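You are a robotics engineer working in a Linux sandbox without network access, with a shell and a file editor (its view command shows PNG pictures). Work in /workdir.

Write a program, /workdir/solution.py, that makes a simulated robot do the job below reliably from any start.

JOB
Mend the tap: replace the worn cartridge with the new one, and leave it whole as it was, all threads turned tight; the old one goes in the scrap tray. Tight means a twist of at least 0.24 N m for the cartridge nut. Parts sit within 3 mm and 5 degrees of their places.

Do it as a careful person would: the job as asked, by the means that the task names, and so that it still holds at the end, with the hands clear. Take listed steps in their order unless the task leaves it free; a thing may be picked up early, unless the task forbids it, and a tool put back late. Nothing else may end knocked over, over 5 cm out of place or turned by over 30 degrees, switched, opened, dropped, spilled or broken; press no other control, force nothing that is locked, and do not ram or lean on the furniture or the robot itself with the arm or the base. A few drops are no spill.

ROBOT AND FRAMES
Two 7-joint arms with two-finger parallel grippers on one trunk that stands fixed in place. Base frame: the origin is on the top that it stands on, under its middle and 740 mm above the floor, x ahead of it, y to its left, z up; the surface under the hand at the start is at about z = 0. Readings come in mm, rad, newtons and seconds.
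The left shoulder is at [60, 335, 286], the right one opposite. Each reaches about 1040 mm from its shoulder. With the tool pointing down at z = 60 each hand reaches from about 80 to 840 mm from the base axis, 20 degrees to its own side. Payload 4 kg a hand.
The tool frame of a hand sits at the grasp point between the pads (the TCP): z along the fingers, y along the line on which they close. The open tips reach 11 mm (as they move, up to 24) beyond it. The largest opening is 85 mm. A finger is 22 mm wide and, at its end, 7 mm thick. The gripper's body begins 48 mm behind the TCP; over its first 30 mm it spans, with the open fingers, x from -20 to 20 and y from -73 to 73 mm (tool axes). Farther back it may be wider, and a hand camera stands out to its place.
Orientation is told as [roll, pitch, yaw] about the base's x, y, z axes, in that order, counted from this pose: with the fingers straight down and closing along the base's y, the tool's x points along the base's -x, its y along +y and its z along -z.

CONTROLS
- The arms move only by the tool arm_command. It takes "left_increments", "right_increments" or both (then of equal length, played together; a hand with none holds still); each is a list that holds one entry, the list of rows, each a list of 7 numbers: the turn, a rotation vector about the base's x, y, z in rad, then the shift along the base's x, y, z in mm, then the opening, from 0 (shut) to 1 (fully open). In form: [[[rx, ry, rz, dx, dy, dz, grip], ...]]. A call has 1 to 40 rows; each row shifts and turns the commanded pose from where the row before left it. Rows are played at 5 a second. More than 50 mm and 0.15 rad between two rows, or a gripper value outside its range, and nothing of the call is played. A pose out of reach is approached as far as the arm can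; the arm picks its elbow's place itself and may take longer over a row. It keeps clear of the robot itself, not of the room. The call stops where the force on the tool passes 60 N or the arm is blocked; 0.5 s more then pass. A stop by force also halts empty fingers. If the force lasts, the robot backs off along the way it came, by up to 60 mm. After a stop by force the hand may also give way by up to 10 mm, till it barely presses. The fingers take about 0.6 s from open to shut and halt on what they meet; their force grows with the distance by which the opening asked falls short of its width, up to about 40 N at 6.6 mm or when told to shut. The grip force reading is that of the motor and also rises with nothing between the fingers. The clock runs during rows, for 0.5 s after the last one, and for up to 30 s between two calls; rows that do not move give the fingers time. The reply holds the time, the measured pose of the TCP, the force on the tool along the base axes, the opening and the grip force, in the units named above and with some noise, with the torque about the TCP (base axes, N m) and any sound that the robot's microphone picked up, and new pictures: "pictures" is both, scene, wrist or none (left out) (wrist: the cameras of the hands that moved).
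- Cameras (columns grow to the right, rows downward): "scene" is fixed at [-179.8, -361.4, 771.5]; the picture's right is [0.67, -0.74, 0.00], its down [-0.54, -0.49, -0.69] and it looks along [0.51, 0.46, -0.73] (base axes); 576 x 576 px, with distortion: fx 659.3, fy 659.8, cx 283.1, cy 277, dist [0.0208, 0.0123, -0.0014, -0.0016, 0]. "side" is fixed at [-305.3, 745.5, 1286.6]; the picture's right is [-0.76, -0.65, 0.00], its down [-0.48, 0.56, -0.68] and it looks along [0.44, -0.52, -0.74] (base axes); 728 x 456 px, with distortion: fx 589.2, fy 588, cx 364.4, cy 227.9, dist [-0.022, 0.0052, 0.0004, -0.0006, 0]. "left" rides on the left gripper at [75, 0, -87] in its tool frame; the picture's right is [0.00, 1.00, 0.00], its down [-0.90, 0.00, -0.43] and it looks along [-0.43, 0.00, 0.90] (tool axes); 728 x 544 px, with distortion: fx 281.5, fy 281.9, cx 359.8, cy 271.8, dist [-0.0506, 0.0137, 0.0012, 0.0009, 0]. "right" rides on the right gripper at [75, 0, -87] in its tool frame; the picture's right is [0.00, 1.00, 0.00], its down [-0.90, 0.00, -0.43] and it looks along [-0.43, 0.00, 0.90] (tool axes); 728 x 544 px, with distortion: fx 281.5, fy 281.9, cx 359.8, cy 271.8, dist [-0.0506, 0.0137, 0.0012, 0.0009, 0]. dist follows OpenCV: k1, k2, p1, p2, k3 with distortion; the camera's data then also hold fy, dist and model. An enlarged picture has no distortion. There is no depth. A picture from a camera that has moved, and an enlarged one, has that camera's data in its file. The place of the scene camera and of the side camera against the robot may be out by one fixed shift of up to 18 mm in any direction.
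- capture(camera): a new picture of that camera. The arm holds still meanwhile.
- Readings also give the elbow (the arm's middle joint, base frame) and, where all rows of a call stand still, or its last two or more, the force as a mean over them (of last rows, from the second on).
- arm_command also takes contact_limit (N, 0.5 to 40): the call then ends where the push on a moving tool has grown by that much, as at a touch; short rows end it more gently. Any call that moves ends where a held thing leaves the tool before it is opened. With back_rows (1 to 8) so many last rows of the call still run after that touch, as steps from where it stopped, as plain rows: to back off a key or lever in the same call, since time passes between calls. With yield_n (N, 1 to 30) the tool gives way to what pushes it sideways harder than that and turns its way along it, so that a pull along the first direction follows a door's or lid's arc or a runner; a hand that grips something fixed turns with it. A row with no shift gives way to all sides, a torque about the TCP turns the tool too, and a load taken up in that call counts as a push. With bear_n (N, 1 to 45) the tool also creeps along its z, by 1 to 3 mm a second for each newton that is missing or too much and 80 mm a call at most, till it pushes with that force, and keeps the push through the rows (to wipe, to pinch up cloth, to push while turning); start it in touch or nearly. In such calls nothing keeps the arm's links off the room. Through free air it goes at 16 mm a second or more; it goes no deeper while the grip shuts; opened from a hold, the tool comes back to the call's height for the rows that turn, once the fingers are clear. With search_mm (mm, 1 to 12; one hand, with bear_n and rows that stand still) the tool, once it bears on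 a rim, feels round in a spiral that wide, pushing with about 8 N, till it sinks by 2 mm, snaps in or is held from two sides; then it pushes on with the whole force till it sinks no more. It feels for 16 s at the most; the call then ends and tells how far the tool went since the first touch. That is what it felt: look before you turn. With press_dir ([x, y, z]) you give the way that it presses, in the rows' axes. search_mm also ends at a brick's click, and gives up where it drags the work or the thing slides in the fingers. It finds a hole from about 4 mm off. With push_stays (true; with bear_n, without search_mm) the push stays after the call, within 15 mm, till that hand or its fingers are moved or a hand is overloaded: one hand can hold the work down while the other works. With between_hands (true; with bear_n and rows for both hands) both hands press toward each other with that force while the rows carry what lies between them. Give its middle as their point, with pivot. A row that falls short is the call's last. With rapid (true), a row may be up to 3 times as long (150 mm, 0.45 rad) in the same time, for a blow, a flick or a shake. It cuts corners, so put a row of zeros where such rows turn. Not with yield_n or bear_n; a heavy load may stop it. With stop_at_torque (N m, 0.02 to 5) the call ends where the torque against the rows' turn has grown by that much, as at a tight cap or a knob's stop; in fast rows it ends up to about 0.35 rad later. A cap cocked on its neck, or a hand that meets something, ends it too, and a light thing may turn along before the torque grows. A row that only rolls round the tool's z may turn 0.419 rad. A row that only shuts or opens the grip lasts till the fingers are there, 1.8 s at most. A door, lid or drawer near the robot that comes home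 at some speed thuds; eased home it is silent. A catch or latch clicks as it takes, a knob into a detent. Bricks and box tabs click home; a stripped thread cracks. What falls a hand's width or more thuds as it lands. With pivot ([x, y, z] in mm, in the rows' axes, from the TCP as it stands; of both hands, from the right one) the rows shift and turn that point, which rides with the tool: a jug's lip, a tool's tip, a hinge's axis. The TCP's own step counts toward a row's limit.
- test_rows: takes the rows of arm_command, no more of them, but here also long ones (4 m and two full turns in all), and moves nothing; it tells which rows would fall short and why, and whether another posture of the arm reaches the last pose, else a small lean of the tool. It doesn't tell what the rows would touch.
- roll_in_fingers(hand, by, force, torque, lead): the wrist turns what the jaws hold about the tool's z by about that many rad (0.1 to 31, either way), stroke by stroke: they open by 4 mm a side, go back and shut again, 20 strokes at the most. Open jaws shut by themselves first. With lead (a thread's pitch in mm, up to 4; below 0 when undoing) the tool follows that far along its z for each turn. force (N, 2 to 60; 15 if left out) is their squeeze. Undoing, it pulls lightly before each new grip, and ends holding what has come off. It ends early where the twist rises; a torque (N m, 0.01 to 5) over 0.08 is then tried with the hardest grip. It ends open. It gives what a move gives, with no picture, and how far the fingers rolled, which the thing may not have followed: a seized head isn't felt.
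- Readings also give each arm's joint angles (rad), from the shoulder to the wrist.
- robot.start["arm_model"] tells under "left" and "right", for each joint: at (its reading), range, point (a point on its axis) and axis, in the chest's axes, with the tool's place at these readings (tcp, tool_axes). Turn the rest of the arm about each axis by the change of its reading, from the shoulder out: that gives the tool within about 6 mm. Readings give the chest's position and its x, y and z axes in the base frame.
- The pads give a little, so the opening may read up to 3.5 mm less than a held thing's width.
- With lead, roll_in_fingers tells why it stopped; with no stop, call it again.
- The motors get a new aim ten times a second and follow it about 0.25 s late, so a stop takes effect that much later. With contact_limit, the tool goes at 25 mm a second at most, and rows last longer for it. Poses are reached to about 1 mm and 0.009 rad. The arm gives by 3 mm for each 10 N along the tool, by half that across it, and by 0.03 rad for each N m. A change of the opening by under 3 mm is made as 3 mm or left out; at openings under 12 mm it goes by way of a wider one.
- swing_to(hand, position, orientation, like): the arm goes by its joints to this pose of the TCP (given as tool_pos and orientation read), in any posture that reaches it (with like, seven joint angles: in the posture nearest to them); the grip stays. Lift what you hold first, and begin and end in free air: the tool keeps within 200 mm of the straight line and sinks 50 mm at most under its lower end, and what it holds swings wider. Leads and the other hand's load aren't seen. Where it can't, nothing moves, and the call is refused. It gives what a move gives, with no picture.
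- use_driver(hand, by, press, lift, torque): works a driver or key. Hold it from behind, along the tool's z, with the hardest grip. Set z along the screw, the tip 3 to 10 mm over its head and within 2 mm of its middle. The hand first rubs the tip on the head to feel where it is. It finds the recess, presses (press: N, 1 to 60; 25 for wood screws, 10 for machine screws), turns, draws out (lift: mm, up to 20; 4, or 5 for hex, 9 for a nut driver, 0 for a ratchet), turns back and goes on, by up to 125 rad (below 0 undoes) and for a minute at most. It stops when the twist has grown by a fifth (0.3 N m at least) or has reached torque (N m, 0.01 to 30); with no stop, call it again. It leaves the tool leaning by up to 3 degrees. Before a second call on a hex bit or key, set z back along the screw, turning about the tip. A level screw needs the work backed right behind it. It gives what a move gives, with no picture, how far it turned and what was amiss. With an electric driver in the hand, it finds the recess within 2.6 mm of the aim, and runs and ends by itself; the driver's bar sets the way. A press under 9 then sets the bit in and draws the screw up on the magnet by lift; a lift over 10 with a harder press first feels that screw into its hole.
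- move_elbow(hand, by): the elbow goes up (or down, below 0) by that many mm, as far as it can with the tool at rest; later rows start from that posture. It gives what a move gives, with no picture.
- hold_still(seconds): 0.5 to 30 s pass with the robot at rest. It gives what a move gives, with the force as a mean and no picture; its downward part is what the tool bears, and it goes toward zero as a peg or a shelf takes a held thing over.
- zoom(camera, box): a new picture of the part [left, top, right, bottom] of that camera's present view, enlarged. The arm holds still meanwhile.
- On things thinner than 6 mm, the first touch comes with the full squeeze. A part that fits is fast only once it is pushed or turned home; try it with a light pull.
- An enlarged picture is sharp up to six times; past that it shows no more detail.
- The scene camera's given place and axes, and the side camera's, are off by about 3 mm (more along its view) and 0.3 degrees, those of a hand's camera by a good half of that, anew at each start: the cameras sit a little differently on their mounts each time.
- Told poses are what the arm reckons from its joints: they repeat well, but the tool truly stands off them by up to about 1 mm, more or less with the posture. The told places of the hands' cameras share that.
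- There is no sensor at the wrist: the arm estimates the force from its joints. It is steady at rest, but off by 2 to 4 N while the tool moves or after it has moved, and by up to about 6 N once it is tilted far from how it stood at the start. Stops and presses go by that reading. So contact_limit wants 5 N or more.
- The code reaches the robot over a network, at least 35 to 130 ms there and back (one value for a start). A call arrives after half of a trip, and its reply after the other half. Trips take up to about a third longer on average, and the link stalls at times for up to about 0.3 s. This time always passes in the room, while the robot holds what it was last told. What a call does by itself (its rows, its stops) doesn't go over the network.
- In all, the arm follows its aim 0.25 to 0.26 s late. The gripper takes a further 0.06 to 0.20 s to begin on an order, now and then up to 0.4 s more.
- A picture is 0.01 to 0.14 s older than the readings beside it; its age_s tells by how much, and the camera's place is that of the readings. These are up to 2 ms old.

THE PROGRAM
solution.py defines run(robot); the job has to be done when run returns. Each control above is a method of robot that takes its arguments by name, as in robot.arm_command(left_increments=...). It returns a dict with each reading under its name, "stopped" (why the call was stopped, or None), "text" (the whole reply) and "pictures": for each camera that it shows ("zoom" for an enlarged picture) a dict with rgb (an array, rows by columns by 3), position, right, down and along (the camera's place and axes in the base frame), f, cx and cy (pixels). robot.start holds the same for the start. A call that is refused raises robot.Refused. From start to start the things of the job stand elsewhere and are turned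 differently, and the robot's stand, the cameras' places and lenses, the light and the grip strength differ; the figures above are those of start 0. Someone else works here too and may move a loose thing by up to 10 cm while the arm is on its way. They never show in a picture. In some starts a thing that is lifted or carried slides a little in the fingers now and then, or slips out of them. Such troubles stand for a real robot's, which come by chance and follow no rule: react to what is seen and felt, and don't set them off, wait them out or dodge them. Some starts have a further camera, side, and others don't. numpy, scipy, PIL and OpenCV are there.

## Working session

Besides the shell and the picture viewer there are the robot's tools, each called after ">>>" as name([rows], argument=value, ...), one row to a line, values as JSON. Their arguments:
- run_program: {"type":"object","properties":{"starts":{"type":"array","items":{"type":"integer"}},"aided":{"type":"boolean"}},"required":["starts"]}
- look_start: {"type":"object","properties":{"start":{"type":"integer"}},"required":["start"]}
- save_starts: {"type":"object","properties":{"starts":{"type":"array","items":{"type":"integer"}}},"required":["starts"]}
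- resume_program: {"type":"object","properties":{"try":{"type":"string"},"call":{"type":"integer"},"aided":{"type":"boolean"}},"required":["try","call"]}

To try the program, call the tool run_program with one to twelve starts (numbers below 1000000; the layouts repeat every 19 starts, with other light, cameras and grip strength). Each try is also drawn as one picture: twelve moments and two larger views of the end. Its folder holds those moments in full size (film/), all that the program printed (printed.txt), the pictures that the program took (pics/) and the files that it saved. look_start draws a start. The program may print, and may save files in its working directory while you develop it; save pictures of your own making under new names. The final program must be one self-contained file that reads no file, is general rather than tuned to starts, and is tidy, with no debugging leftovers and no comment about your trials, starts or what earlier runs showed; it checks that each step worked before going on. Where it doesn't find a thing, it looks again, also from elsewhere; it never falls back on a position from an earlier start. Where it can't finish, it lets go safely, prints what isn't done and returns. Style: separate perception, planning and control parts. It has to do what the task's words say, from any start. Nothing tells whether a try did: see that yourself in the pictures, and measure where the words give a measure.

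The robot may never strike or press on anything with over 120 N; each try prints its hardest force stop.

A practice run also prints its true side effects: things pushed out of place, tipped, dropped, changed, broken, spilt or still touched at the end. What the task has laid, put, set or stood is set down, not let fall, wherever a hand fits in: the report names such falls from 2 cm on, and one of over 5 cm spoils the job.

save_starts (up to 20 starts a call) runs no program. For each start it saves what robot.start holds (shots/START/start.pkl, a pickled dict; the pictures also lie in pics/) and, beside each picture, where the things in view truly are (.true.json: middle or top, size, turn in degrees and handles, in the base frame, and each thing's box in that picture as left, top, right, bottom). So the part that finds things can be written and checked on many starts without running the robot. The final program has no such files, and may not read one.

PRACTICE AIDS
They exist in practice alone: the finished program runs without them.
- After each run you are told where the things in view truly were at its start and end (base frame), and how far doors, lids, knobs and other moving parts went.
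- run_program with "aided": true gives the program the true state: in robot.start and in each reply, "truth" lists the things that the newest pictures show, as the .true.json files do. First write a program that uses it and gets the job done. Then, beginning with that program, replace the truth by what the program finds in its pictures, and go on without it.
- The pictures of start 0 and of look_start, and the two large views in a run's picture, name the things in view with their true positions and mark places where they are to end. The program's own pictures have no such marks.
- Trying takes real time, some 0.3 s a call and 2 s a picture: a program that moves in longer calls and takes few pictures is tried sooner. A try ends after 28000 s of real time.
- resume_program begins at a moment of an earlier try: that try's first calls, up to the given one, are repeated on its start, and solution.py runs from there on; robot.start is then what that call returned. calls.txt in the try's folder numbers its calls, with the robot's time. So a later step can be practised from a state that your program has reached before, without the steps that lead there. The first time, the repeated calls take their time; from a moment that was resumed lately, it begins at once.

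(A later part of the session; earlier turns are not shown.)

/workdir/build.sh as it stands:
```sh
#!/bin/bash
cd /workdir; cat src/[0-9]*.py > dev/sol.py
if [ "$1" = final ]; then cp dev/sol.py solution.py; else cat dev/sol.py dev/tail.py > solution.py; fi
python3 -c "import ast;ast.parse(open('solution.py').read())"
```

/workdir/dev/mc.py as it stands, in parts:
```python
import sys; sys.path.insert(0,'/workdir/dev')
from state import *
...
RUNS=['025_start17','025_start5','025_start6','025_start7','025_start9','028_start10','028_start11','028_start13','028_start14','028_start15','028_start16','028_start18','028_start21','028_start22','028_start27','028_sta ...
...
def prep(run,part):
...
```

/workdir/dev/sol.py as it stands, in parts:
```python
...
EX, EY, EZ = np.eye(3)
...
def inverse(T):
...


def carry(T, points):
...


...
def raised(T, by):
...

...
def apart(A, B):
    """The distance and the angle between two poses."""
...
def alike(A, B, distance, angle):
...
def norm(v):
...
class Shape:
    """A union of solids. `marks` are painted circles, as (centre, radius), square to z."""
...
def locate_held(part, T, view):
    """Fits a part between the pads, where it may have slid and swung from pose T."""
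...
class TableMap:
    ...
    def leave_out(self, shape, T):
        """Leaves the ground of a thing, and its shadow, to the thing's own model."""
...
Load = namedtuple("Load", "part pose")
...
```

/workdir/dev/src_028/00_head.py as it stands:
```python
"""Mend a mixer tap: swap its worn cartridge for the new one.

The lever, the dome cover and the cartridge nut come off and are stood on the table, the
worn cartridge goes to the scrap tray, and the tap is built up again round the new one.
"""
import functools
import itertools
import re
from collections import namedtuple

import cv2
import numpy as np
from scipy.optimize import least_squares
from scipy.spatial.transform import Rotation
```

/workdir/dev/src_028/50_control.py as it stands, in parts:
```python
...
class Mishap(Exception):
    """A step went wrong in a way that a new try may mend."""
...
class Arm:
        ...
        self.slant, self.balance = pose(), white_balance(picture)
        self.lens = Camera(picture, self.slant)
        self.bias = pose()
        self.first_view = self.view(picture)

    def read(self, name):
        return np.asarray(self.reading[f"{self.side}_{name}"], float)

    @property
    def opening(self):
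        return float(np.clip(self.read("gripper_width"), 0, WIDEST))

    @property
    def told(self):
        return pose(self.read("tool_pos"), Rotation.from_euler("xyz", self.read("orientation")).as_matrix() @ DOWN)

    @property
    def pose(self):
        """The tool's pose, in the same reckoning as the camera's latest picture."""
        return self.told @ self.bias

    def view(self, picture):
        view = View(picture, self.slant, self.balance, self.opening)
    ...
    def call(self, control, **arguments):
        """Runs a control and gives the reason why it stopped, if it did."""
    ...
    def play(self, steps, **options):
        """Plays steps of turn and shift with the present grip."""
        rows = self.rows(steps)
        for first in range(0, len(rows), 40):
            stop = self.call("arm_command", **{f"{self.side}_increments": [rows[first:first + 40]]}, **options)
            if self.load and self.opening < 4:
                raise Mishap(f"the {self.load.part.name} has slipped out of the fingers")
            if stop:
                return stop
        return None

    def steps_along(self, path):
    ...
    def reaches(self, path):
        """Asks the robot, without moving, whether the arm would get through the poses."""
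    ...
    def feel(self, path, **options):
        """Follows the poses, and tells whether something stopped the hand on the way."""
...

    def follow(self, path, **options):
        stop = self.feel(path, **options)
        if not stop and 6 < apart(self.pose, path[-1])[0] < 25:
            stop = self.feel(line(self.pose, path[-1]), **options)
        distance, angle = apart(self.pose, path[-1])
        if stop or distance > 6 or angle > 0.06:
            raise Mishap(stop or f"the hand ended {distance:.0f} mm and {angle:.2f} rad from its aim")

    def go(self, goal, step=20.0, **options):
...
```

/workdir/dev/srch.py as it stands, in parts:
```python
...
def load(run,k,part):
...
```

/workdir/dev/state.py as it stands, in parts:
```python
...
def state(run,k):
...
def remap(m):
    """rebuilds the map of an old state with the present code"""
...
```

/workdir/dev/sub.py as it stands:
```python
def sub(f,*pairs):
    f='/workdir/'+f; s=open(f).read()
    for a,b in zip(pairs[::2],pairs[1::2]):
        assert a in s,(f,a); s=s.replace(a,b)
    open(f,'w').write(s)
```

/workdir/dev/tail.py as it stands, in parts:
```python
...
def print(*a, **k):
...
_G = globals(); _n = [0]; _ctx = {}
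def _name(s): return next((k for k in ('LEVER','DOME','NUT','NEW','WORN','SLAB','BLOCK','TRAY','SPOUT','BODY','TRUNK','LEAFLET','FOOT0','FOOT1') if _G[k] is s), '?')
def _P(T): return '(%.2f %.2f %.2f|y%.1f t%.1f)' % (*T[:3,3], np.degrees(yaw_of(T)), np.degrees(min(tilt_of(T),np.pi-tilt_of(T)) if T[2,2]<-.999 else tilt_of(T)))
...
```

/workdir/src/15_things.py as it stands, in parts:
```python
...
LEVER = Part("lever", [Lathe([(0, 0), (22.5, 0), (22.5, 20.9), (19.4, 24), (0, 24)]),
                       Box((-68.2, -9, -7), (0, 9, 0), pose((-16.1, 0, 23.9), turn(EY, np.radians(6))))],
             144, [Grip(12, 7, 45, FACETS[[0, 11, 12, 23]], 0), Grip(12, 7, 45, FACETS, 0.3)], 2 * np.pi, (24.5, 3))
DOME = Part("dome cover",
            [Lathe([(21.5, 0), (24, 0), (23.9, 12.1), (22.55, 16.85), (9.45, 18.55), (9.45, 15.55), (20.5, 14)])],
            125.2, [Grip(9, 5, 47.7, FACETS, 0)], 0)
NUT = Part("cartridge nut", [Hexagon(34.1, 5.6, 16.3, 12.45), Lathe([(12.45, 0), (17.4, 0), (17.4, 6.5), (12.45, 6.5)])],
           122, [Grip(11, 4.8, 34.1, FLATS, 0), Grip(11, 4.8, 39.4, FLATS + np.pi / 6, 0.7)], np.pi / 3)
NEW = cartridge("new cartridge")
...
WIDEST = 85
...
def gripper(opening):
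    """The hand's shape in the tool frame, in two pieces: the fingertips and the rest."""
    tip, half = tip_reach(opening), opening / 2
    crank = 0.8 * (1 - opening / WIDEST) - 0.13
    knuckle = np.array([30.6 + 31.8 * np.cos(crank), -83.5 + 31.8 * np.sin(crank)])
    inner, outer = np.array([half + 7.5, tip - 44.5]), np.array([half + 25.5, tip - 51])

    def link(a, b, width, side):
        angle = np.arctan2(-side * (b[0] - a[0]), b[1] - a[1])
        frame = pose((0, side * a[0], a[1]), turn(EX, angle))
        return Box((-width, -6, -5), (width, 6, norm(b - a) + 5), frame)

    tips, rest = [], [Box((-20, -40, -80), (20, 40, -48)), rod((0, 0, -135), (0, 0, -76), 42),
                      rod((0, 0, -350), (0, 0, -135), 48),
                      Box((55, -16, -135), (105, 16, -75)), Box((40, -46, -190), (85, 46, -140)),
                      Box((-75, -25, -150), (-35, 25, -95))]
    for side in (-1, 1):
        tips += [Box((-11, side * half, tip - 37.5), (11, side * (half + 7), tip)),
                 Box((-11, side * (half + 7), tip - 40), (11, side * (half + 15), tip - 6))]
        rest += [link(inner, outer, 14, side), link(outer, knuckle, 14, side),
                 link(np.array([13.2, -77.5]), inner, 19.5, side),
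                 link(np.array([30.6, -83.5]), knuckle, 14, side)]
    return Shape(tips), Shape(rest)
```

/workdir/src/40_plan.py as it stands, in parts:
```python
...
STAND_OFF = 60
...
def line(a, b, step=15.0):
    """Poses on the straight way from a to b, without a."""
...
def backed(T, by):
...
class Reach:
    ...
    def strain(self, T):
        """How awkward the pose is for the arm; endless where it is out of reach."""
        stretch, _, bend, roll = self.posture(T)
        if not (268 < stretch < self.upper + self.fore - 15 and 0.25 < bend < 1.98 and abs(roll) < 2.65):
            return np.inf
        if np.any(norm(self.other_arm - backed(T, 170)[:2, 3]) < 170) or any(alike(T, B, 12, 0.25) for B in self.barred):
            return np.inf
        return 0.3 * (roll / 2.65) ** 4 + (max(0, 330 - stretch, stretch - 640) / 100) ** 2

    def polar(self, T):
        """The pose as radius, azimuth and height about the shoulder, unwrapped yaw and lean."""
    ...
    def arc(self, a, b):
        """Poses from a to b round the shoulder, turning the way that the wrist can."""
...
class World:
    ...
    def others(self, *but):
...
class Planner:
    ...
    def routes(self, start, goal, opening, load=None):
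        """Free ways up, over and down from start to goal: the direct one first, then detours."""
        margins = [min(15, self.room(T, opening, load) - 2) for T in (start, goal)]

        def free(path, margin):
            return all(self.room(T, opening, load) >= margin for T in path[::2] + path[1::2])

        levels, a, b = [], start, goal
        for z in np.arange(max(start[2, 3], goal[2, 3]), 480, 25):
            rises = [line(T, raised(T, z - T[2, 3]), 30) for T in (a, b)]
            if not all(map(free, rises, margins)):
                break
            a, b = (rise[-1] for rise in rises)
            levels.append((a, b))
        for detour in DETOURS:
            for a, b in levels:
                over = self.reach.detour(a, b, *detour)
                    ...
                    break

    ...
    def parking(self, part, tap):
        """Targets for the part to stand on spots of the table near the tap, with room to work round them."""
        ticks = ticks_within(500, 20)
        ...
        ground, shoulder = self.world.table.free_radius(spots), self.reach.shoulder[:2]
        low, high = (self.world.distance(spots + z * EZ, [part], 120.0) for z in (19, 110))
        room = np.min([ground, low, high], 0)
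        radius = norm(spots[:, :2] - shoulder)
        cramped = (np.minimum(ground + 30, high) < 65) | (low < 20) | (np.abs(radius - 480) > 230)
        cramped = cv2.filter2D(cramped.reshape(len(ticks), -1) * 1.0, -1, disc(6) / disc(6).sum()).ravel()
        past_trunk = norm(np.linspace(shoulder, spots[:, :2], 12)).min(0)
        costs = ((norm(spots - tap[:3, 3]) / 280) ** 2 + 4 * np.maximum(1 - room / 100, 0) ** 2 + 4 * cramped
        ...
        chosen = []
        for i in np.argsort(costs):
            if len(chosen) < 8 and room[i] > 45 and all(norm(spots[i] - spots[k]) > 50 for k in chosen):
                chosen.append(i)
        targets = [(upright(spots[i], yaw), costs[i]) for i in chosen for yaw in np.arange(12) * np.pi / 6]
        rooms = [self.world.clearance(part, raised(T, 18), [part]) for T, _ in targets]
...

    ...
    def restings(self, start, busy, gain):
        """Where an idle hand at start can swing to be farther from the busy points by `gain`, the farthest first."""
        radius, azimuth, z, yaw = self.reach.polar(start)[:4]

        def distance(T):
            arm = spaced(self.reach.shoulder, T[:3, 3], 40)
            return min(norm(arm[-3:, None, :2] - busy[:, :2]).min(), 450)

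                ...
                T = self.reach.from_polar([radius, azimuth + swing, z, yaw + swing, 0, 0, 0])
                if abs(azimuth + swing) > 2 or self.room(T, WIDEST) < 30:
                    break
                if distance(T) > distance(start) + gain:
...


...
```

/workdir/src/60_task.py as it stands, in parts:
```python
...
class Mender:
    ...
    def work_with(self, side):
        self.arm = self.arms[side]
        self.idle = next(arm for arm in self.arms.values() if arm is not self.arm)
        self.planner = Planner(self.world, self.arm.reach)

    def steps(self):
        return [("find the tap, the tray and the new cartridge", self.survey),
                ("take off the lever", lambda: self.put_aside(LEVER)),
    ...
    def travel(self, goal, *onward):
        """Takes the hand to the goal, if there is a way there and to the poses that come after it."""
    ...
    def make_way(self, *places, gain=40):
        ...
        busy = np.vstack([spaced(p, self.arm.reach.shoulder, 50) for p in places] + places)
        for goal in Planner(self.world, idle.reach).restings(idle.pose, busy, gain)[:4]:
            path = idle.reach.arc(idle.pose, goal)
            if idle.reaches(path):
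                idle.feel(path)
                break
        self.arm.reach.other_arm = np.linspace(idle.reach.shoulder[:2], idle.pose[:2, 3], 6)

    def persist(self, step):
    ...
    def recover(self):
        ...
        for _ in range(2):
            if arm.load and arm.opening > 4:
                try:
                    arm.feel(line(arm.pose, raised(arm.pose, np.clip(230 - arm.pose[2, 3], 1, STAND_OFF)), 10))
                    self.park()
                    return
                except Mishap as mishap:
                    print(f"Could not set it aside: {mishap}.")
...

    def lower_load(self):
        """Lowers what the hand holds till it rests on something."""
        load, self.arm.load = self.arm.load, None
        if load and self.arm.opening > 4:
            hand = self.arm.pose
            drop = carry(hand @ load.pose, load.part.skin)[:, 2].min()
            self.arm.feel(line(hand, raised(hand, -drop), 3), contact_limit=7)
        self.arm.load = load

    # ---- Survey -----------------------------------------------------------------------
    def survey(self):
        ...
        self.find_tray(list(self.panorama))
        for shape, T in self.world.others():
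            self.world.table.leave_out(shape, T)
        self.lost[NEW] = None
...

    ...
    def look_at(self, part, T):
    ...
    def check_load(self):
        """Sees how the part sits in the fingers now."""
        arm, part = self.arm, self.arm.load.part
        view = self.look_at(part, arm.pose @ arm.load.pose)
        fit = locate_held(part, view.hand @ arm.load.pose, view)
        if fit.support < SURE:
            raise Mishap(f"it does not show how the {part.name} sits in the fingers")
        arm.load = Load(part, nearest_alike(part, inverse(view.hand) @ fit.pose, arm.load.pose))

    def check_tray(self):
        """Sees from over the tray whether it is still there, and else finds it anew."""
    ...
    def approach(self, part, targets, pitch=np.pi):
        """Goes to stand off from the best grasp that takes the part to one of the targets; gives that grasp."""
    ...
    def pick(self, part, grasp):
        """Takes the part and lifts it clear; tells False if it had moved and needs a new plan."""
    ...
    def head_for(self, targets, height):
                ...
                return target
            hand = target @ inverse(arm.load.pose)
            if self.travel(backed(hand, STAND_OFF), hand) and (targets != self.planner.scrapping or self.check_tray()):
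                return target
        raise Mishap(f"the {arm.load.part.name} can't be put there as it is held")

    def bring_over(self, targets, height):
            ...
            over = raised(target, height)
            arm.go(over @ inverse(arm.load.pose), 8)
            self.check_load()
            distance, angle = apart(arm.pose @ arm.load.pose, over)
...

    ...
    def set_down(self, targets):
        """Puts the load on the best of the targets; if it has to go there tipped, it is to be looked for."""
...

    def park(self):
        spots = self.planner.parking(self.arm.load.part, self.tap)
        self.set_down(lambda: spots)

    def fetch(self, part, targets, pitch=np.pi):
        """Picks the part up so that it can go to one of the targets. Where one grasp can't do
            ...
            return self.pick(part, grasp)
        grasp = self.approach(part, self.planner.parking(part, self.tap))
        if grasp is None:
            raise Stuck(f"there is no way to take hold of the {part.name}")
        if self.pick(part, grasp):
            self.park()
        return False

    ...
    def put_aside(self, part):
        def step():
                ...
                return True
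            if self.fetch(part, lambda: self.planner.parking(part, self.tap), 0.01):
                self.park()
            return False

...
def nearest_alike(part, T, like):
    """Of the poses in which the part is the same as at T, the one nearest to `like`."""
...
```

View /workdir/m2.png

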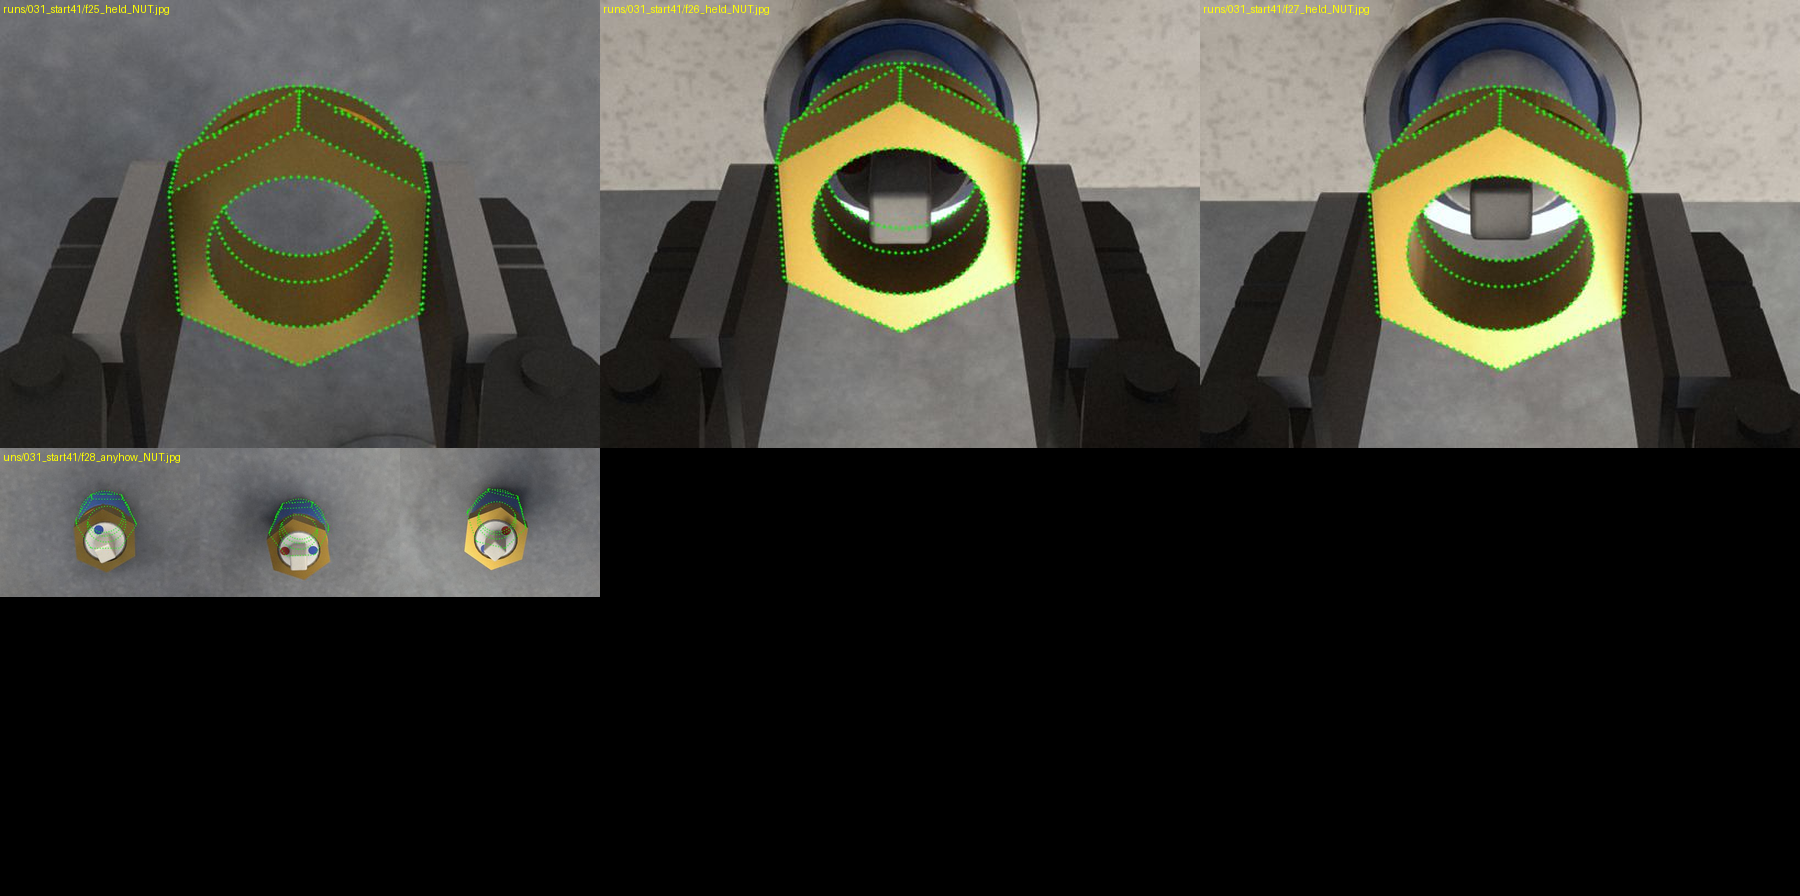

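```bash
cd /workdir; cp -r src dev/src_031; cat > /tmp/e.py <<'E'
import sys; sys.path[:0]=['/workdir/dev']
from sub import sub
sub('src/15_things.py',
'''    return Shape(tips), Shape(rest)
''','''    return Shape(tips), Shape(rest)


OTHER_HAND = Shape([solid for piece in gripper(WIDEST) for solid in piece.solids])
''')
sub('src/40_plan.py',
'''        if np.any(norm(self.other_arm - backed(T, 170)[:2, 3]) < 170) or any(alike(T, B, 12, 0.25) for B in self.barred):
            return np.inf
        return 0.3 * (roll / 2.65) ** 4 + (max(0, 330 - stretch, stretch - 640) / 100) ** 2
''','''        elbow_room = self.elbow_room(T)
        if elbow_room < 0 or any(alike(T, B, 12, 0.25) for B in self.barred):
            return np.inf
        return 0.3 * (roll / 2.65) ** 4 + (max(0, 330 - stretch, stretch - 640, 60 - elbow_room) / 100) ** 2

    def gap_to_other_arm(self, points):
        """How much nearer to the other arm a wrist over each of the points may come."""
        return np.min(norm(points[:, None, :2] - self.other_arm), 1, initial=1e3) - 135

    def elbow_room(self, T):
        return self.gap_to_other_arm(carry(T, [(0, 0, -170), (0, 0, -self.hand)])).min()
''',
'''        margins = [min(15, self.room(T, opening, load) - 2) for T in (start, goal)]

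        def free(path, margin):
            return all(self.room(T, opening, load) >= margin for T in path[::2] + path[1::2])
''','''        margins = [min(15, self.room(T, opening, load) - 2) for T in (start, goal)]
        elbow_room = min(25, *map(self.reach.elbow_room, (start, goal))) - 2

        def free(path, margin):
            return (min(map(self.reach.elbow_room, path)) >= elbow_room
                    and all(self.room(T, opening, load) >= margin for T in path[::2] + path[1::2]))
''',
'''        """Targets for the part to stand on spots of the table near the tap, with room to work round them."""''',
'''        """Targets for the part to stand on new spots of the table near the tap, with room to work round them."""''',
'''        low, high = (self.world.distance(spots + z * EZ, [part], 120.0) for z in (19, 110))
        room = np.min([ground, low, high], 0)
''','''        low, high = (self.world.distance(spots + z * EZ, [part], 120.0) for z in (19, 110))
        high = np.minimum(high, self.reach.gap_to_other_arm(spots) + 20)
        room = np.min([ground, low, high], 0)
        if part in self.world.places:
            room[norm(spots - self.world.places[part][:3, 3]) < 50] = 0
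''',
'''        for i in np.argsort(costs):
            if len(chosen) < 8 and room[i] > 45 and all(norm(spots[i] - spots[k]) > 50 for k in chosen):
''','''        for i in np.argsort(costs):
            if (len(chosen) < 8 and room[i] > 45 and 285 < radius[i] < 690
                    and all(norm(spots[i] - spots[k]) > 50 for k in chosen)):
''')
sub('src/50_control.py',
'''    @property
    def told(self):''','''    @property
    def holding(self):
        """Whether there is a load, and the fingers are as far apart as it would keep them."""
        return bool(self.load) and self.opening > 0.55 * min(grip.width for grip in self.load.part.grips)

    @property
    def told(self):''',
'''        rows = self.rows(steps)
        for first in range(0, len(rows), 40):
            stop = self.call("arm_command", **{f"{self.side}_increments": [rows[first:first + 40]]}, **options)
            if self.load and self.opening < 4:
                raise Mishap(f"the {self.load.part.name} has slipped out of the fingers")
            if stop:
                return stop
        return None
''','''        rows, stop = self.rows(steps), None
        while not self.load or self.holding:
            if stop or not rows:
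                return stop
            stop = self.call("arm_command", **{f"{self.side}_increments": [rows[:40]]}, **options)
            rows = rows[40:]
        raise Mishap(f"the {self.load.part.name} has slipped out of the fingers")
''',
'''    def follow(self, path, **options):
        stop = self.feel(path, **options)
''','''    def follow(self, path, **options):
        """Follows the poses to their end; where the arm is blocked, it draws back the way it came."""
        poses = [self.pose, *path]
        stop = self.feel(path, **options)
        if stop and "blocked" in stop:
            nearest = np.argmin([np.dot(apart(self.pose, T), (1, 200)) for T in poses])
            self.feel(line(self.pose, poses[max(0, nearest - 3)]))
''')
sub('src/60_task.py',
'''        for goal in Planner(self.world, idle.reach).restings(idle.pose, busy, gain)[:4]:
            path = idle.reach.arc(idle.pose, goal)
            if idle.reaches(path):
                idle.feel(path)
                break
        self.arm.reach.other_arm = np.linspace(idle.reach.shoulder[:2], idle.pose[:2, 3], 6)
''','''        self.mind(idle, self.arm)
        try:
            for goal in Planner(self.world, idle.reach).restings(idle.pose, busy, gain)[:4]:
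                path = idle.reach.arc(idle.pose, goal)
                if idle.reaches(path):
                    idle.follow(path)
                    break
        finally:
            self.mind(self.arm, idle)

    def mind(self, moving, still):
        """Notes where one arm stands still, for the other to keep away from it."""
        self.world.places[OTHER_HAND] = still.pose
        moving.reach.other_arm = np.linspace(still.reach.shoulder, backed(still.pose, still.reach.hand)[:3, 3], 8)[:, :2]
''',
'''            if arm.load and arm.opening > 4:
                try:''','''            if arm.holding:
                try:''',
'''                    self.park()
                    return
''','''                    self.park(self.planner.parking(arm.load.part, self.tap))
                    return
''',
'''        load, self.arm.load = self.arm.load, None
        if load and self.arm.opening > 4:
            hand = self.arm.pose
            drop = carry(hand @ load.pose, load.part.skin)[:, 2].min()
            self.arm.feel(line(hand, raised(hand, -drop), 3), contact_limit=7)
        self.arm.load = load
''','''        arm = self.arm
        if arm.holding:
            drop = carry(arm.pose @ arm.load.pose, arm.load.part.skin)[:, 2].min()
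            with contextlib.suppress(Mishap):
                arm.feel(line(arm.pose, raised(arm.pose, -drop), 3), contact_limit=7)
''',
'''        for shape, T in self.world.others():
            self.world.table.leave_out(shape, T)''','''        for shape, T in self.world.others(OTHER_HAND):
            self.world.table.leave_out(shape, T)''',
'''            hand = target @ inverse(arm.load.pose)
            if self.travel(backed(hand, STAND_OFF), hand) and (targets != self.planner.scrapping or self.check_tray()):
                return target
''','''            hand = target @ inverse(arm.load.pose)
            if self.travel(backed(hand, STAND_OFF), hand) and (targets != self.planner.scrapping or self.check_tray()):
                self.check_load()
                return target
''',
'''            arm.go(over @ inverse(arm.load.pose), 8)
''','''            arm.go(over @ inverse(arm.load.pose), 5, contact_limit=12)
''',
'''    def park(self):
        spots = self.planner.parking(self.arm.load.part, self.tap)
        self.set_down(lambda: spots)
''','''    def park(self, spots):
        self.set_down(lambda: spots)
''',
'''        grasp = self.approach(part, self.planner.parking(part, self.tap))
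''','''        spots = self.planner.parking(part, self.tap)
        grasp = self.approach(part, spots)
''',
'''        if self.pick(part, grasp):
            self.park()
''','''        if self.pick(part, grasp):
            self.park(spots)
''',
'''            if self.fetch(part, lambda: self.planner.parking(part, self.tap), 0.01):
                self.park()
''','''            if self.fetch(part, lambda: self.planner.parking(part, self.tap), 0.01):
                self.park(self.planner.parking(part, self.tap))
''')
sub('src/00_head.py','import functools\n','import contextlib\nimport functools\n')
sub('dev/tail.py',"'FOOT0','FOOT1')","'FOOT0','FOOT1','OTHER_HAND')")
sub('src/40_plan.py',
'''                if abs(azimuth + swing) > 2 or self.room(T, WIDEST) < 30:
''','''                if abs(azimuth + swing) > 2 or self.room(T, WIDEST) < 30 or self.reach.elbow_room(T) < elbow_room:
''',
'''        radius, azimuth, z, yaw = self.reach.polar(start)[:4]

        def distance(T):''','''        radius, azimuth, z, yaw = self.reach.polar(start)[:4]
        elbow_room = min(40, self.reach.elbow_room(start))

        def distance(T):''')
E
python3 /tmp/e.py; ./build.sh; cat dev/mc.py
```

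```text
import sys; sys.path.insert(0,'/workdir/dev')
from state import *
from multiprocessing import Pool
RUNS=['025_start17','025_start5','025_start6','025_start7','025_start9','028_start10','028_start11','028_start13','028_start14','028_start15','028_start16','028_start18','028_start21','028_start22','028_start27','028_start31']
def lie(part,tilt,at,rng):
    ax=turn(EZ,rng.uniform(0,7))@turn(EY,np.radians(tilt))@turn(EZ,rng.uniform(0,7) if part is not LEVER else 0)
    return pose(np.r_[at-(ax@part.pivot)[:2],-(part.skin@ax[2]).min()],ax)
def sample_case(m,kind,rng):
    part,tilt,src=kind
    for _ in range(300):
        if src=='moved': c=carry(m.world.places[part],part.pivot)[:2]; d=rng.uniform(55,100)
        else:
            c0=carry(m.world.places[part],part.pivot)[:2]; c=c0+(m.tap[:2,3]-c0)*rng.uniform(); d=abs(rng.normal(0,130))
        a=rng.uniform(0,7); T=lie(part,tilt,c+d*np.array([np.cos(a),np.sin(a)]),rng)
        pts=carry(T,part.skin); top=pts.copy(); top[:,2]=25
        if m.world.distance(pts,[part]).min()>2 and m.world.distance(top,[part]).min()>2 and m.world.table.height(pts).max()<10: return T
def attempt(m,part):
    pl=m.planner; T=m.world.places[part]; start=m.arm.pose
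    turns=np.arange(0,2*np.pi,np.pi/6) if part in (NUT,DOME) else [0]
    for how,ts,p in (('direct',[Target(m.seat(part)@upright((0,0,0),a)) for a in turns],0.3),('park',None,np.pi)):
        ts=ts or pl.parking(part,m.tap)
        for _ in range(6):
            g=pl.grasp(part,ts,p)
            if not g: break
            goal=backed(T@g.pose,STAND_OFF)
            if next(pl.routes(start,goal,50),None): return how,g
            pl.reach.barred.append(goal)
    return 'NONE',None
def prep(run,part):
    m=remap(state(run,4))
    for q in (LEVER,DOME,NUT): m.world.places.pop(q)
    for q in (LEVER,DOME,NUT): m.world.places[q]=min(m.planner.parking(q,m.tap),key=lambda t:t.cost).pose
    for q in (NEW,NUT,DOME,LEVER):
        if q is part: break
        m.world.places[q]=m.seat(q)
    return m
KINDS={'NEWm':(NEW,0,'moved'),'NUTm':(NUT,0,'moved'),'DOMEm':(DOME,0,'moved'),'LEVERm':(LEVER,0,'moved'),'NEW90':(NEW,90,'drop'),'NUT0':(NUT,0,'drop'),'NUT90':(NUT,90,'drop'),'NUT180':(NUT,180,'drop'),'DOME0':(DOME,0,'drop'),'DOME180':(DOME,180,'drop'),'LEVER0':(LEVER,0,'drop'),'LEVER180':(LEVER,176,'drop')}
def job(a):
    run,name,n=a; kind=KINDS[name]; part=kind[0]; rng=np.random.default_rng(abs(sum(map(ord,run+name)))); out=[]
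    m=prep(run,part); T0=m.world.places[part]
    if name=='NEWm' and tilt_of(T0)>1: kind=(NEW,90,'moved')
    for k in range(n):
        m.world.places[part]=T0; T=m.world.places[part]=sample_case(m,kind,rng); m.arm.reach.barred=[]; t0=time.time()
        how,g=attempt(m,part); c=carry(T,part.pivot)
        out.append((name,how,run,carry(inverse(m.tap),c).round()[:2].tolist(),round(norm(c[:2]-m.arm.reach.shoulder[:2])),round(time.time()-t0,1),T))
    return out
if __name__=='__main__':
    names=sys.argv[2:] or KINDS
    with Pool(2) as p: R=sum(p.map(job,[(r,k,int(sys.argv[1])) for k in names for r in RUNS],1),[])
    pickle.dump(R,open('/tmp/mc.pkl','wb'))
    for k in names: print(k,dict(collections.Counter(r[1] for r in R if r[0]==k)),'max %.0fs'%max(r[5] for r in R if r[0]==k),' '.join('%s%s/%d'%(r[2][9:],[int(x) for x in r[3]],r[4]) for r in R if r[0]==k and r[1]=='NONE').replace(', ',','))
```

```bash
cd /workdir; cat > /tmp/e.py <<'E'
import sys; sys.path[:0]=['/workdir/dev']
from sub import sub
sub('src/60_task.py',
'''        """Sees how the part sits in the fingers now."""
        arm, part = self.arm, self.arm.load.part
        view = self.look_at(part, arm.pose @ arm.load.pose)
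        fit = locate_held(part, view.hand @ arm.load.pose, view)
''','''        """Sees how the part sits in the fingers now; tells whether that is as before."""
        arm = self.arm
        part, before = arm.load
        view = self.look_at(part, arm.pose @ before)
        fit = locate_held(part, view.hand @ before, view)
''',
'''        arm.load = Load(part, nearest_alike(part, inverse(view.hand) @ fit.pose, arm.load.pose))
''','''        arm.load = Load(part, nearest_alike(part, inverse(view.hand) @ fit.pose, before))
        return alike(before, arm.load.pose, 2.5, 0.06)
''',
'''            if self.travel(backed(hand, STAND_OFF), hand) and (targets != self.planner.scrapping or self.check_tray()):
                self.check_load()
                return target
''','''            if self.travel(backed(hand, STAND_OFF), hand) and self.check_load():
                if targets != self.planner.scrapping or self.check_tray():
                    return target
''')
sub('dev/mc.py',
"RUNS=['025_start17','025_start5','025_start6','025_start7','025_start9','028_start10','028_start11','028_start13','028_start14','028_start15','028_start16','028_start18','028_start21','028_start22','028_start27','028_start31']",
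"RUNS=['029_start22','029_start11','029_start14','029_start18','029_start23','029_start31','030_start26','030_start27','030_start15','030_start28','030_start24','031_start38','031_start39','031_start40','031_start41','031_start44','031_start48']",
"    m=remap(state(run,4))\n","    m=state(run,4); m.work_with(m.arm.side); m.mind(m.arm,m.idle); m.arm.reach.barred=[]\n")
E
python3 /tmp/e.py; ./build.sh; cat > /tmp/t.py <<'E'
import sys; sys.path[:0]=['/workdir/dev']
from mc import *
for run in RUNS:
    t0=time.time(); m=prep(run,NEW)
    print(run,m.arm.side,'idle',m.idle.pose[:2,3].round(),[ (m.world.places[q][:2,3].round().tolist()) for q in (LEVER,DOME,NUT)],'%.1fs'%(time.time()-t0))
E
python3 /tmp/t.py
```

```text
029_start22 right idle [236. 111.] [[452.0, -445.0], [592.0, -485.0], [472.0, -585.0]] 0.6s
029_start11 left idle [ 274. -518.] [[190.0, -131.0], [450.0, -111.0], [350.0, 249.0]] 0.6s
029_start14 right idle [232. 110.] [[453.0, -444.0], [593.0, -484.0], [413.0, -584.0]] 0.6s
029_start18 right idle [232. 110.] [[474.0, -444.0], [594.0, -504.0], [414.0, -584.0]] 0.6s
029_start23 right idle [315. 455.] [[370.0, 170.0], [430.0, 70.0], [190.0, 170.0]] 0.6s
029_start31 right idle [-13. 605.] [[450.0, -10.0], [170.0, 30.0], [350.0, -150.0]] 0.6s
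030_start26 left idle [ 302. -480.] [[418.0, 380.0], [378.0, 520.0], [278.0, -80.0]] 0.6s
030_start27 right idle [292. 494.] [[460.0, 111.0], [380.0, 191.0], [360.0, -29.0]] 0.6s
030_start15 left idle [ 311. -462.] [[401.0, 381.0], [361.0, 521.0], [281.0, -139.0]] 0.6s
030_start28 left idle [  45. -607.] [[400.0, 179.0], [460.0, 99.0], [440.0, 279.0]] 0.6s
030_start24 left idle [ 192. -581.] [[399.0, 279.0], [239.0, -201.0], [399.0, 419.0]] 0.6s
031_start38 left idle [ 202. -575.] [[421.0, 241.0], [421.0, 381.0], [261.0, -199.0]] 0.5s
031_start39 right idle [ 25. 563.] [[440.0, -280.0], [500.0, -120.0], [180.0, 160.0]] 0.6s
031_start40 right idle [ 96. 606.] [[459.0, -260.0], [159.0, 120.0], [479.0, 100.0]] 0.6s
031_start41 right idle [232. 109.] [[453.0, -444.0], [593.0, -484.0], [473.0, -584.0]] 0.5s
031_start44 left idle [ 296. -488.] [[382.0, 380.0], [342.0, 540.0], [502.0, -60.0]] 0.6s
031_start48 right idle [ -7. 608.] [[240.0, -0.0], [460.0, -160.0], [180.0, 80.0]] 0.5s
```

>>> run_program(starts=[39,41,45,46,50,51,52])

```text
start 39: the program ran to its end; ended at 554 s after 344 calls; force stops 0; side effects: none; picture: runs/032_start39/film.png
truly, at the start (base frame, mm): new cartridge middle [299.0, -90.0, 34.0], turned -72.0 degrees; dome cover middle [320.0, 120.0, 134.0], turned -90.0 degrees; tap lever middle [289.0, 120.0, 160.0], turned -90.0 degrees; scrap top [179.0, 18.0, 4.0], turned -92.0 degrees
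truly, at the end (base frame, mm): new cartridge middle [320.0, 120.0, 121.0], turned -92.0 degrees; dome cover middle [320.0, 120.0, 134.0], turned -88.0 degrees; tap lever middle [289.0, 121.0, 160.0], turned -92.0 degrees; worn cartridge middle [178.0, 18.0, 38.0], turned -89.0 degrees; scrap top [179.0, 18.0, 4.0], turned -92.0 degrees; scrap tray middle [179.0, 18.0, 15.0], turned -92.0 degrees; leaflet middle [585.0, 349.0, 133.0], turned -90.0 degrees
Trying again: the cartridge nut has slipped out of the fingers.
The tap is mended.
real 875s cpu 39s calls 250 mem 450 MB

start 41: the program ran to its end; ended at 534 s after 345 calls; force stops 0; side effects: none; picture: runs/032_start41/film.png
truly, at the start (base frame, mm): new cartridge middle [441.0, -275.0, 34.0], turned 19.0 degrees; dome cover middle [354.0, -184.0, 134.0], turned -45.0 degrees; tap lever middle [331.0, -206.0, 160.0], turned -45.0 degrees; scrap top [264.0, -486.0, 4.0], turned -63.0 degrees; leaflet middle [390.0, 123.0, 133.0], turned -31.0 degrees; scrap tray middle [264.0, -486.0, 15.0], turned -63.0 degrees
truly, at the end (base frame, mm): new cartridge middle [354.0, -184.0, 121.0], turned -45.0 degrees; dome cover middle [354.0, -184.0, 134.0], turned -38.0 degrees; tap lever middle [331.0, -206.0, 160.0], turned -45.0 degrees; worn cartridge middle [262.0, -488.0, 38.0], turned -150.0 degrees; scrap top [264.0, -486.0, 4.0], turned -63.0 degrees; leaflet middle [390.0, 123.0, 133.0], turned -31.0 degrees; scrap tray middle [264.0, -486.0, 15.0], turned -63.0 degrees
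Trying again: the cartridge nut has slipped out of the fingers.
The tap is mended.
real 908s cpu 41s calls 252 mem 479 MB

start 45: the program ran to its end; ended at 582 s after 355 calls; force stops 0; side effects: none; picture: runs/032_start45/film.png
truly, at the start (base frame, mm): new cartridge middle [526.0, -124.0, 34.0], turned 44.0 degrees; dome cover middle [320.0, 120.0, 134.0], turned -90.0 degrees; tap lever middle [289.0, 120.0, 160.0], turned -90.0 degrees; scrap top [163.0, -150.0, 4.0], turned -78.0 degrees; leaflet middle [624.0, 337.0, 133.0], turned -102.0 degrees
truly, at the end (base frame, mm): new cartridge middle [320.0, 120.0, 121.0], turned -92.0 degrees; cartridge nut middle [320.0, 120.0, 130.0], turned 65.0 degrees; dome cover middle [320.0, 120.0, 134.0], turned -90.0 degrees; tap lever middle [289.0, 120.0, 160.0], turned -91.0 degrees; worn cartridge middle [163.0, -152.0, 38.0], turned -119.0 degrees; scrap top [163.0, -150.0, 4.0], turned -78.0 degrees; scrap tray middle [163.0, -150.0, 15.0], turned -78.0 degrees; leaflet middle [624.0, 337.0, 133.0], turned -102.0 degrees
Trying again: the cartridge nut is not where it was.
The tap is mended.
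real 896s cpu 41s calls 250 mem 457 MB

start 46: the program ran to its end; ended at 569 s after 351 calls; force stops 0; side effects: none; picture: runs/032_start46/film.png
truly, at the start (base frame, mm): new cartridge middle [250.0, -147.0, 17.0], turned -138.0 degrees; dome cover middle [240.0, 71.0, 134.0], turned -135.0 degrees; tap lever middle [218.0, 93.0, 160.0], turned -135.0 degrees; scrap top [84.0, 164.0, 4.0], turned -114.0 degrees; leaflet middle [623.0, -31.0, 133.0], turned -141.0 degrees
truly, at the end (base frame, mm): new cartridge middle [241.0, 70.0, 121.0], turned -135.0 degrees; dome cover middle [240.0, 71.0, 134.0], turned -134.0 degrees; tap lever middle [218.0, 93.0, 160.0], turned -135.0 degrees; worn cartridge middle [83.0, 164.0, 38.0], turned -71.0 degrees; scrap top [84.0, 164.0, 4.0], turned -114.0 degrees; scrap tray middle [84.0, 164.0, 15.0], turned -114.0 degrees; leaflet middle [623.0, -31.0, 133.0], turned -141.0 degrees
The tap is mended.
real 948s cpu 46s calls 254 mem 485 MB

start 50: the program ran to its end; ended at 530 s after 329 calls; force stops 0; side effects: none; picture: runs/032_start50/film.png
truly, at the start (base frame, mm): new cartridge middle [262.0, 59.0, 34.0], turned 15.0 degrees; dome cover middle [270.0, 270.0, 134.0], turned -90.0 degrees; tap lever middle [239.0, 270.0, 160.0], turned -90.0 degrees; scrap top [2.0, 151.0, 4.0], turned -55.0 degrees; leaflet middle [557.0, 454.0, 133.0], turned -105.0 degrees
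truly, at the end (base frame, mm): new cartridge middle [270.0, 270.0, 121.0], turned -88.0 degrees; dome cover middle [270.0, 270.0, 134.0], turned -96.0 degrees; tap lever middle [108.0, -103.0, 16.0], turned -36.0 degrees; worn cartridge middle [4.0, 153.0, 38.0], turned -54.0 degrees; scrap top [2.0, 151.0, 4.0], turned -55.0 degrees; scrap tray middle [2.0, 151.0, 15.0], turned -55.0 degrees
Trying again: the lever is not where it was.
Could not push on the lever: there is no way to take hold of the lever.
real 909s cpu 57s calls 230 mem 447 MB

start 51: the program ran to its end; ended at 472 s after 318 calls; force stops 0; side effects: none; picture: runs/032_start51/film.png
truly, at the start (base frame, mm): new cartridge middle [448.0, -128.0, 34.0], turned 133.0 degrees; dome cover middle [320.0, 120.0, 134.0], turned -90.0 degrees; tap lever middle [289.0, 120.0, 160.0], turned -90.0 degrees; scrap top [171.0, -95.0, 4.0], turned -68.0 degrees; scrap tray middle [171.0, -95.0, 15.0], turned -68.0 degrees; leaflet middle [578.0, 324.0, 133.0], turned -81.0 degrees
truly, at the end (base frame, mm): new cartridge middle [320.0, 120.0, 121.0], turned -88.0 degrees; dome cover middle [320.0, 120.0, 134.0], turned -91.0 degrees; tap lever middle [289.0, 120.0, 160.0], turned -90.0 degrees; worn cartridge middle [171.0, -96.0, 38.0], turned -109.0 degrees; scrap top [171.0, -95.0, 4.0], turned -68.0 degrees; leaflet middle [578.0, 324.0, 133.0], turned -81.0 degrees; scrap tray middle [171.0, -95.0, 15.0], turned -68.0 degrees
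The tap is mended.
real 831s cpu 33s calls 233 mem 456 MB

start 52: the program ran to its end; ended at 578 s after 370 calls; force stops 0; side effects: none; picture: runs/032_start52/film.png
truly, at the start (base frame, mm): new cartridge middle [465.0, -266.0, 34.0], turned 57.0 degrees; dome cover middle [354.0, -184.0, 134.0], turned -45.0 degrees; tap lever middle [331.0, -206.0, 160.0], turned -45.0 degrees; scrap top [241.0, -477.0, 4.0], turned -41.0 degrees; leaflet middle [413.0, 130.0, 133.0], turned -49.0 degrees; scrap tray middle [241.0, -477.0, 15.0], turned -41.0 degrees
truly, at the end (base frame, mm): new cartridge middle [354.0, -184.0, 121.0], turned -44.0 degrees; dome cover middle [354.0, -184.0, 134.0], turned -81.0 degrees; tap lever middle [332.0, -206.0, 160.0], turned -44.0 degrees; worn cartridge middle [263.0, -495.0, 38.0], turned -39.0 degrees; scrap top [241.0, -477.0, 4.0], turned -41.0 degrees; leaflet middle [413.0, 130.0, 133.0], turned -49.0 degrees; scrap tray middle [241.0, -477.0, 15.0], turned -41.0 degrees
Trying again: the fingers did not close on the dome cover as they should.
The tap is mended.
real 902s cpu 45s calls 260 mem 493 MB
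```

```bash
cd /workdir; awk '/== step 7/{f=1} f' runs/032_start50/log.txt | cut -c1-260 | head -40; grep parking runs/032_start50/log.txt | head -3;  python3 mont.py m.png 2 700 runs/032_start50/map.png runs/032_start50/film/11*.png
```

```text
== step 7 done (push on the dome cover) call 293 t=455
  grasp ('LEVER', ('w45 p0 c0.0', '(170.26 10.39 26.79|y-112.9 t0.0)')) [0.2s]
    t459 r arm_ {} (169.89 10.60 86.32|y-112.8 t0.1) w60.1 F[-0.2 -1.5  1.1] q[ 1.13  0.48 -0.17  2.1   0.14  0.57 -0.22]  
    t460 r arm_ {} (169.89 10.60 86.82|y-112.9 t0.0) w60.1 F[ 0.  -1.1  1.1] q[ 1.13  0.48 -0.17  2.1   0.14  0.57 -0.22]  
  #38 standing LEVER (184.82 1.46 -0.00|y86.6 t0.0) s=0.12  [0.4s]
Trying again: the lever is not where it was.
    t462 r arm_ {} (169.90 10.36 86.37|y-112.8 t0.0) w68.0 F[ 0.  -1.2  1.1] q[ 1.13  0.48 -0.17  2.1   0.14  0.57 -0.22]  
    t463 r arm_ {} (169.60 9.46 146.47|y-112.8 t0.0) w68.0 F[ 0.5  0.5 -1. ] q[ 1.09  0.35 -0.2   2.04  0.1   0.77 -0.18]  
    t464 r arm_ {} (169.70 9.56 146.37|y-112.8 t0.0) w84.8 F[ 0.4  0.5 -1. ] q[ 1.09  0.35 -0.2   2.03  0.1   0.77 -0.18]  
    t468 r arm_ {} (170.56 11.01 144.57|y138.4 t0.3) w84.8 F[0.  0.  0.4] q[ 1.46  0.34  0.27  2.05 -0.14  0.76 -1.83]  
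    t473 r arm_ {} (169.85 9.83 145.42|y-107.0 t0.2) w84.8 F[ 0.  -0.5  0.2] q[ 1.1   0.35 -0.2   2.04  0.11  0.76 -0.1 ]  
    t478 r arm_ {} (170.22 9.67 145.24|y30.2 t0.2) w84.8 F[ 1.5 -0.6  0.1] q[ 0.65  0.48 -0.83  2.02  0.48  0.84  1.92]  
  #39 anyhow LEVER (171.93 -14.66 59.54|y-46.1 t113.9) s=0.09  [18.2s]
    t498 r move {'by': 300} (169.97 9.62 145.01|y30.3 t0.4) w84.8 F[ 0.  -0.1  0.3] q[ 0.93  0.38 -0.43  2.03  0.23  0.78  2.17]  ['right hand out of reach, approached as far as the arm can: row 1']
    t502 r arm_ {} (270.68 269.72 310.21|y29.1 t0.6) w84.8 F[ 0.6  0.6 -0.6] q[ 1.15  0.92 -0.39  0.43  0.31  1.81  2.33]  
    t506 r arm_ {} (268.38 269.56 309.65|y-108.5 t0.2) w84.8 F[0.5 1.1 0.9] q[ 1.22  0.9  -0.08  0.44  0.06  1.8  -0.  ]  
    t511 r arm_ {} (270.61 267.98 310.44|y113.2 t0.1) w84.8 F[ 1.9  2.1 -0.3] q[ 1.28  0.89  0.23  0.47 -0.18  1.79 -2.34]  
    t516 r arm_ {} (126.58 -65.81 144.14|y142.1 t0.5) w84.8 F[-0.1 -1.1 -0.7] q[ 1.4   0.19  0.09  2.28 -0.03  0.68 -1.94]  
    t520 r arm_ {} (126.58 -65.06 145.44|y-103.0 t0.0) w84.8 F[ 0.8 -0.1 -0.5] q[ 1.11  0.2  -0.24  2.28  0.08  0.68 -0.06]  
    t525 r arm_ {} (125.81 -65.59 145.04|y34.4 t0.3) w84.8 F[ 0.5 -1.5 -0.8] q[ 0.73  0.26 -0.7   2.26  0.27  0.7   2.12]  
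  #40 anyhow LEVER (127.24 -77.93 -0.81|y54.5 t2.7) s=0.61  [1.3s]
  grasp ('LEVER', None) [0.2s]
  parking (68, [(210, 50, 1.6), (210, -10, 1.9), (170, 90, 2.5)]) [0.2s]
  grasp ('LEVER', None) [0.5s]
Could not push on the lever: there is no way to take hold of the lever.
Not done: push on the lever.
    t530 r arm_ {} (125.74 -65.71 300.31|y34.2 t0.4) w84.8 F[ 1.1  0.  -0.4] q[ 0.55 -0.06 -0.73  1.93 -0.04  1.26  2.48]  
real 909s cpu 57s calls 230 mem 447 MB
  parking (67, [(170, 10, 2.7), (230, -30, 2.8), (170, 70, 2.9)]) [0.2s]
  parking (67, [(170, 10, 2.7), (230, -30, 2.8), (170, 70, 2.9)]) [0.3s]
  parking (96, [(370, -130, 2.9), (430, -90, 3.1), (310, -110, 3.2)]) [0.2s]
```

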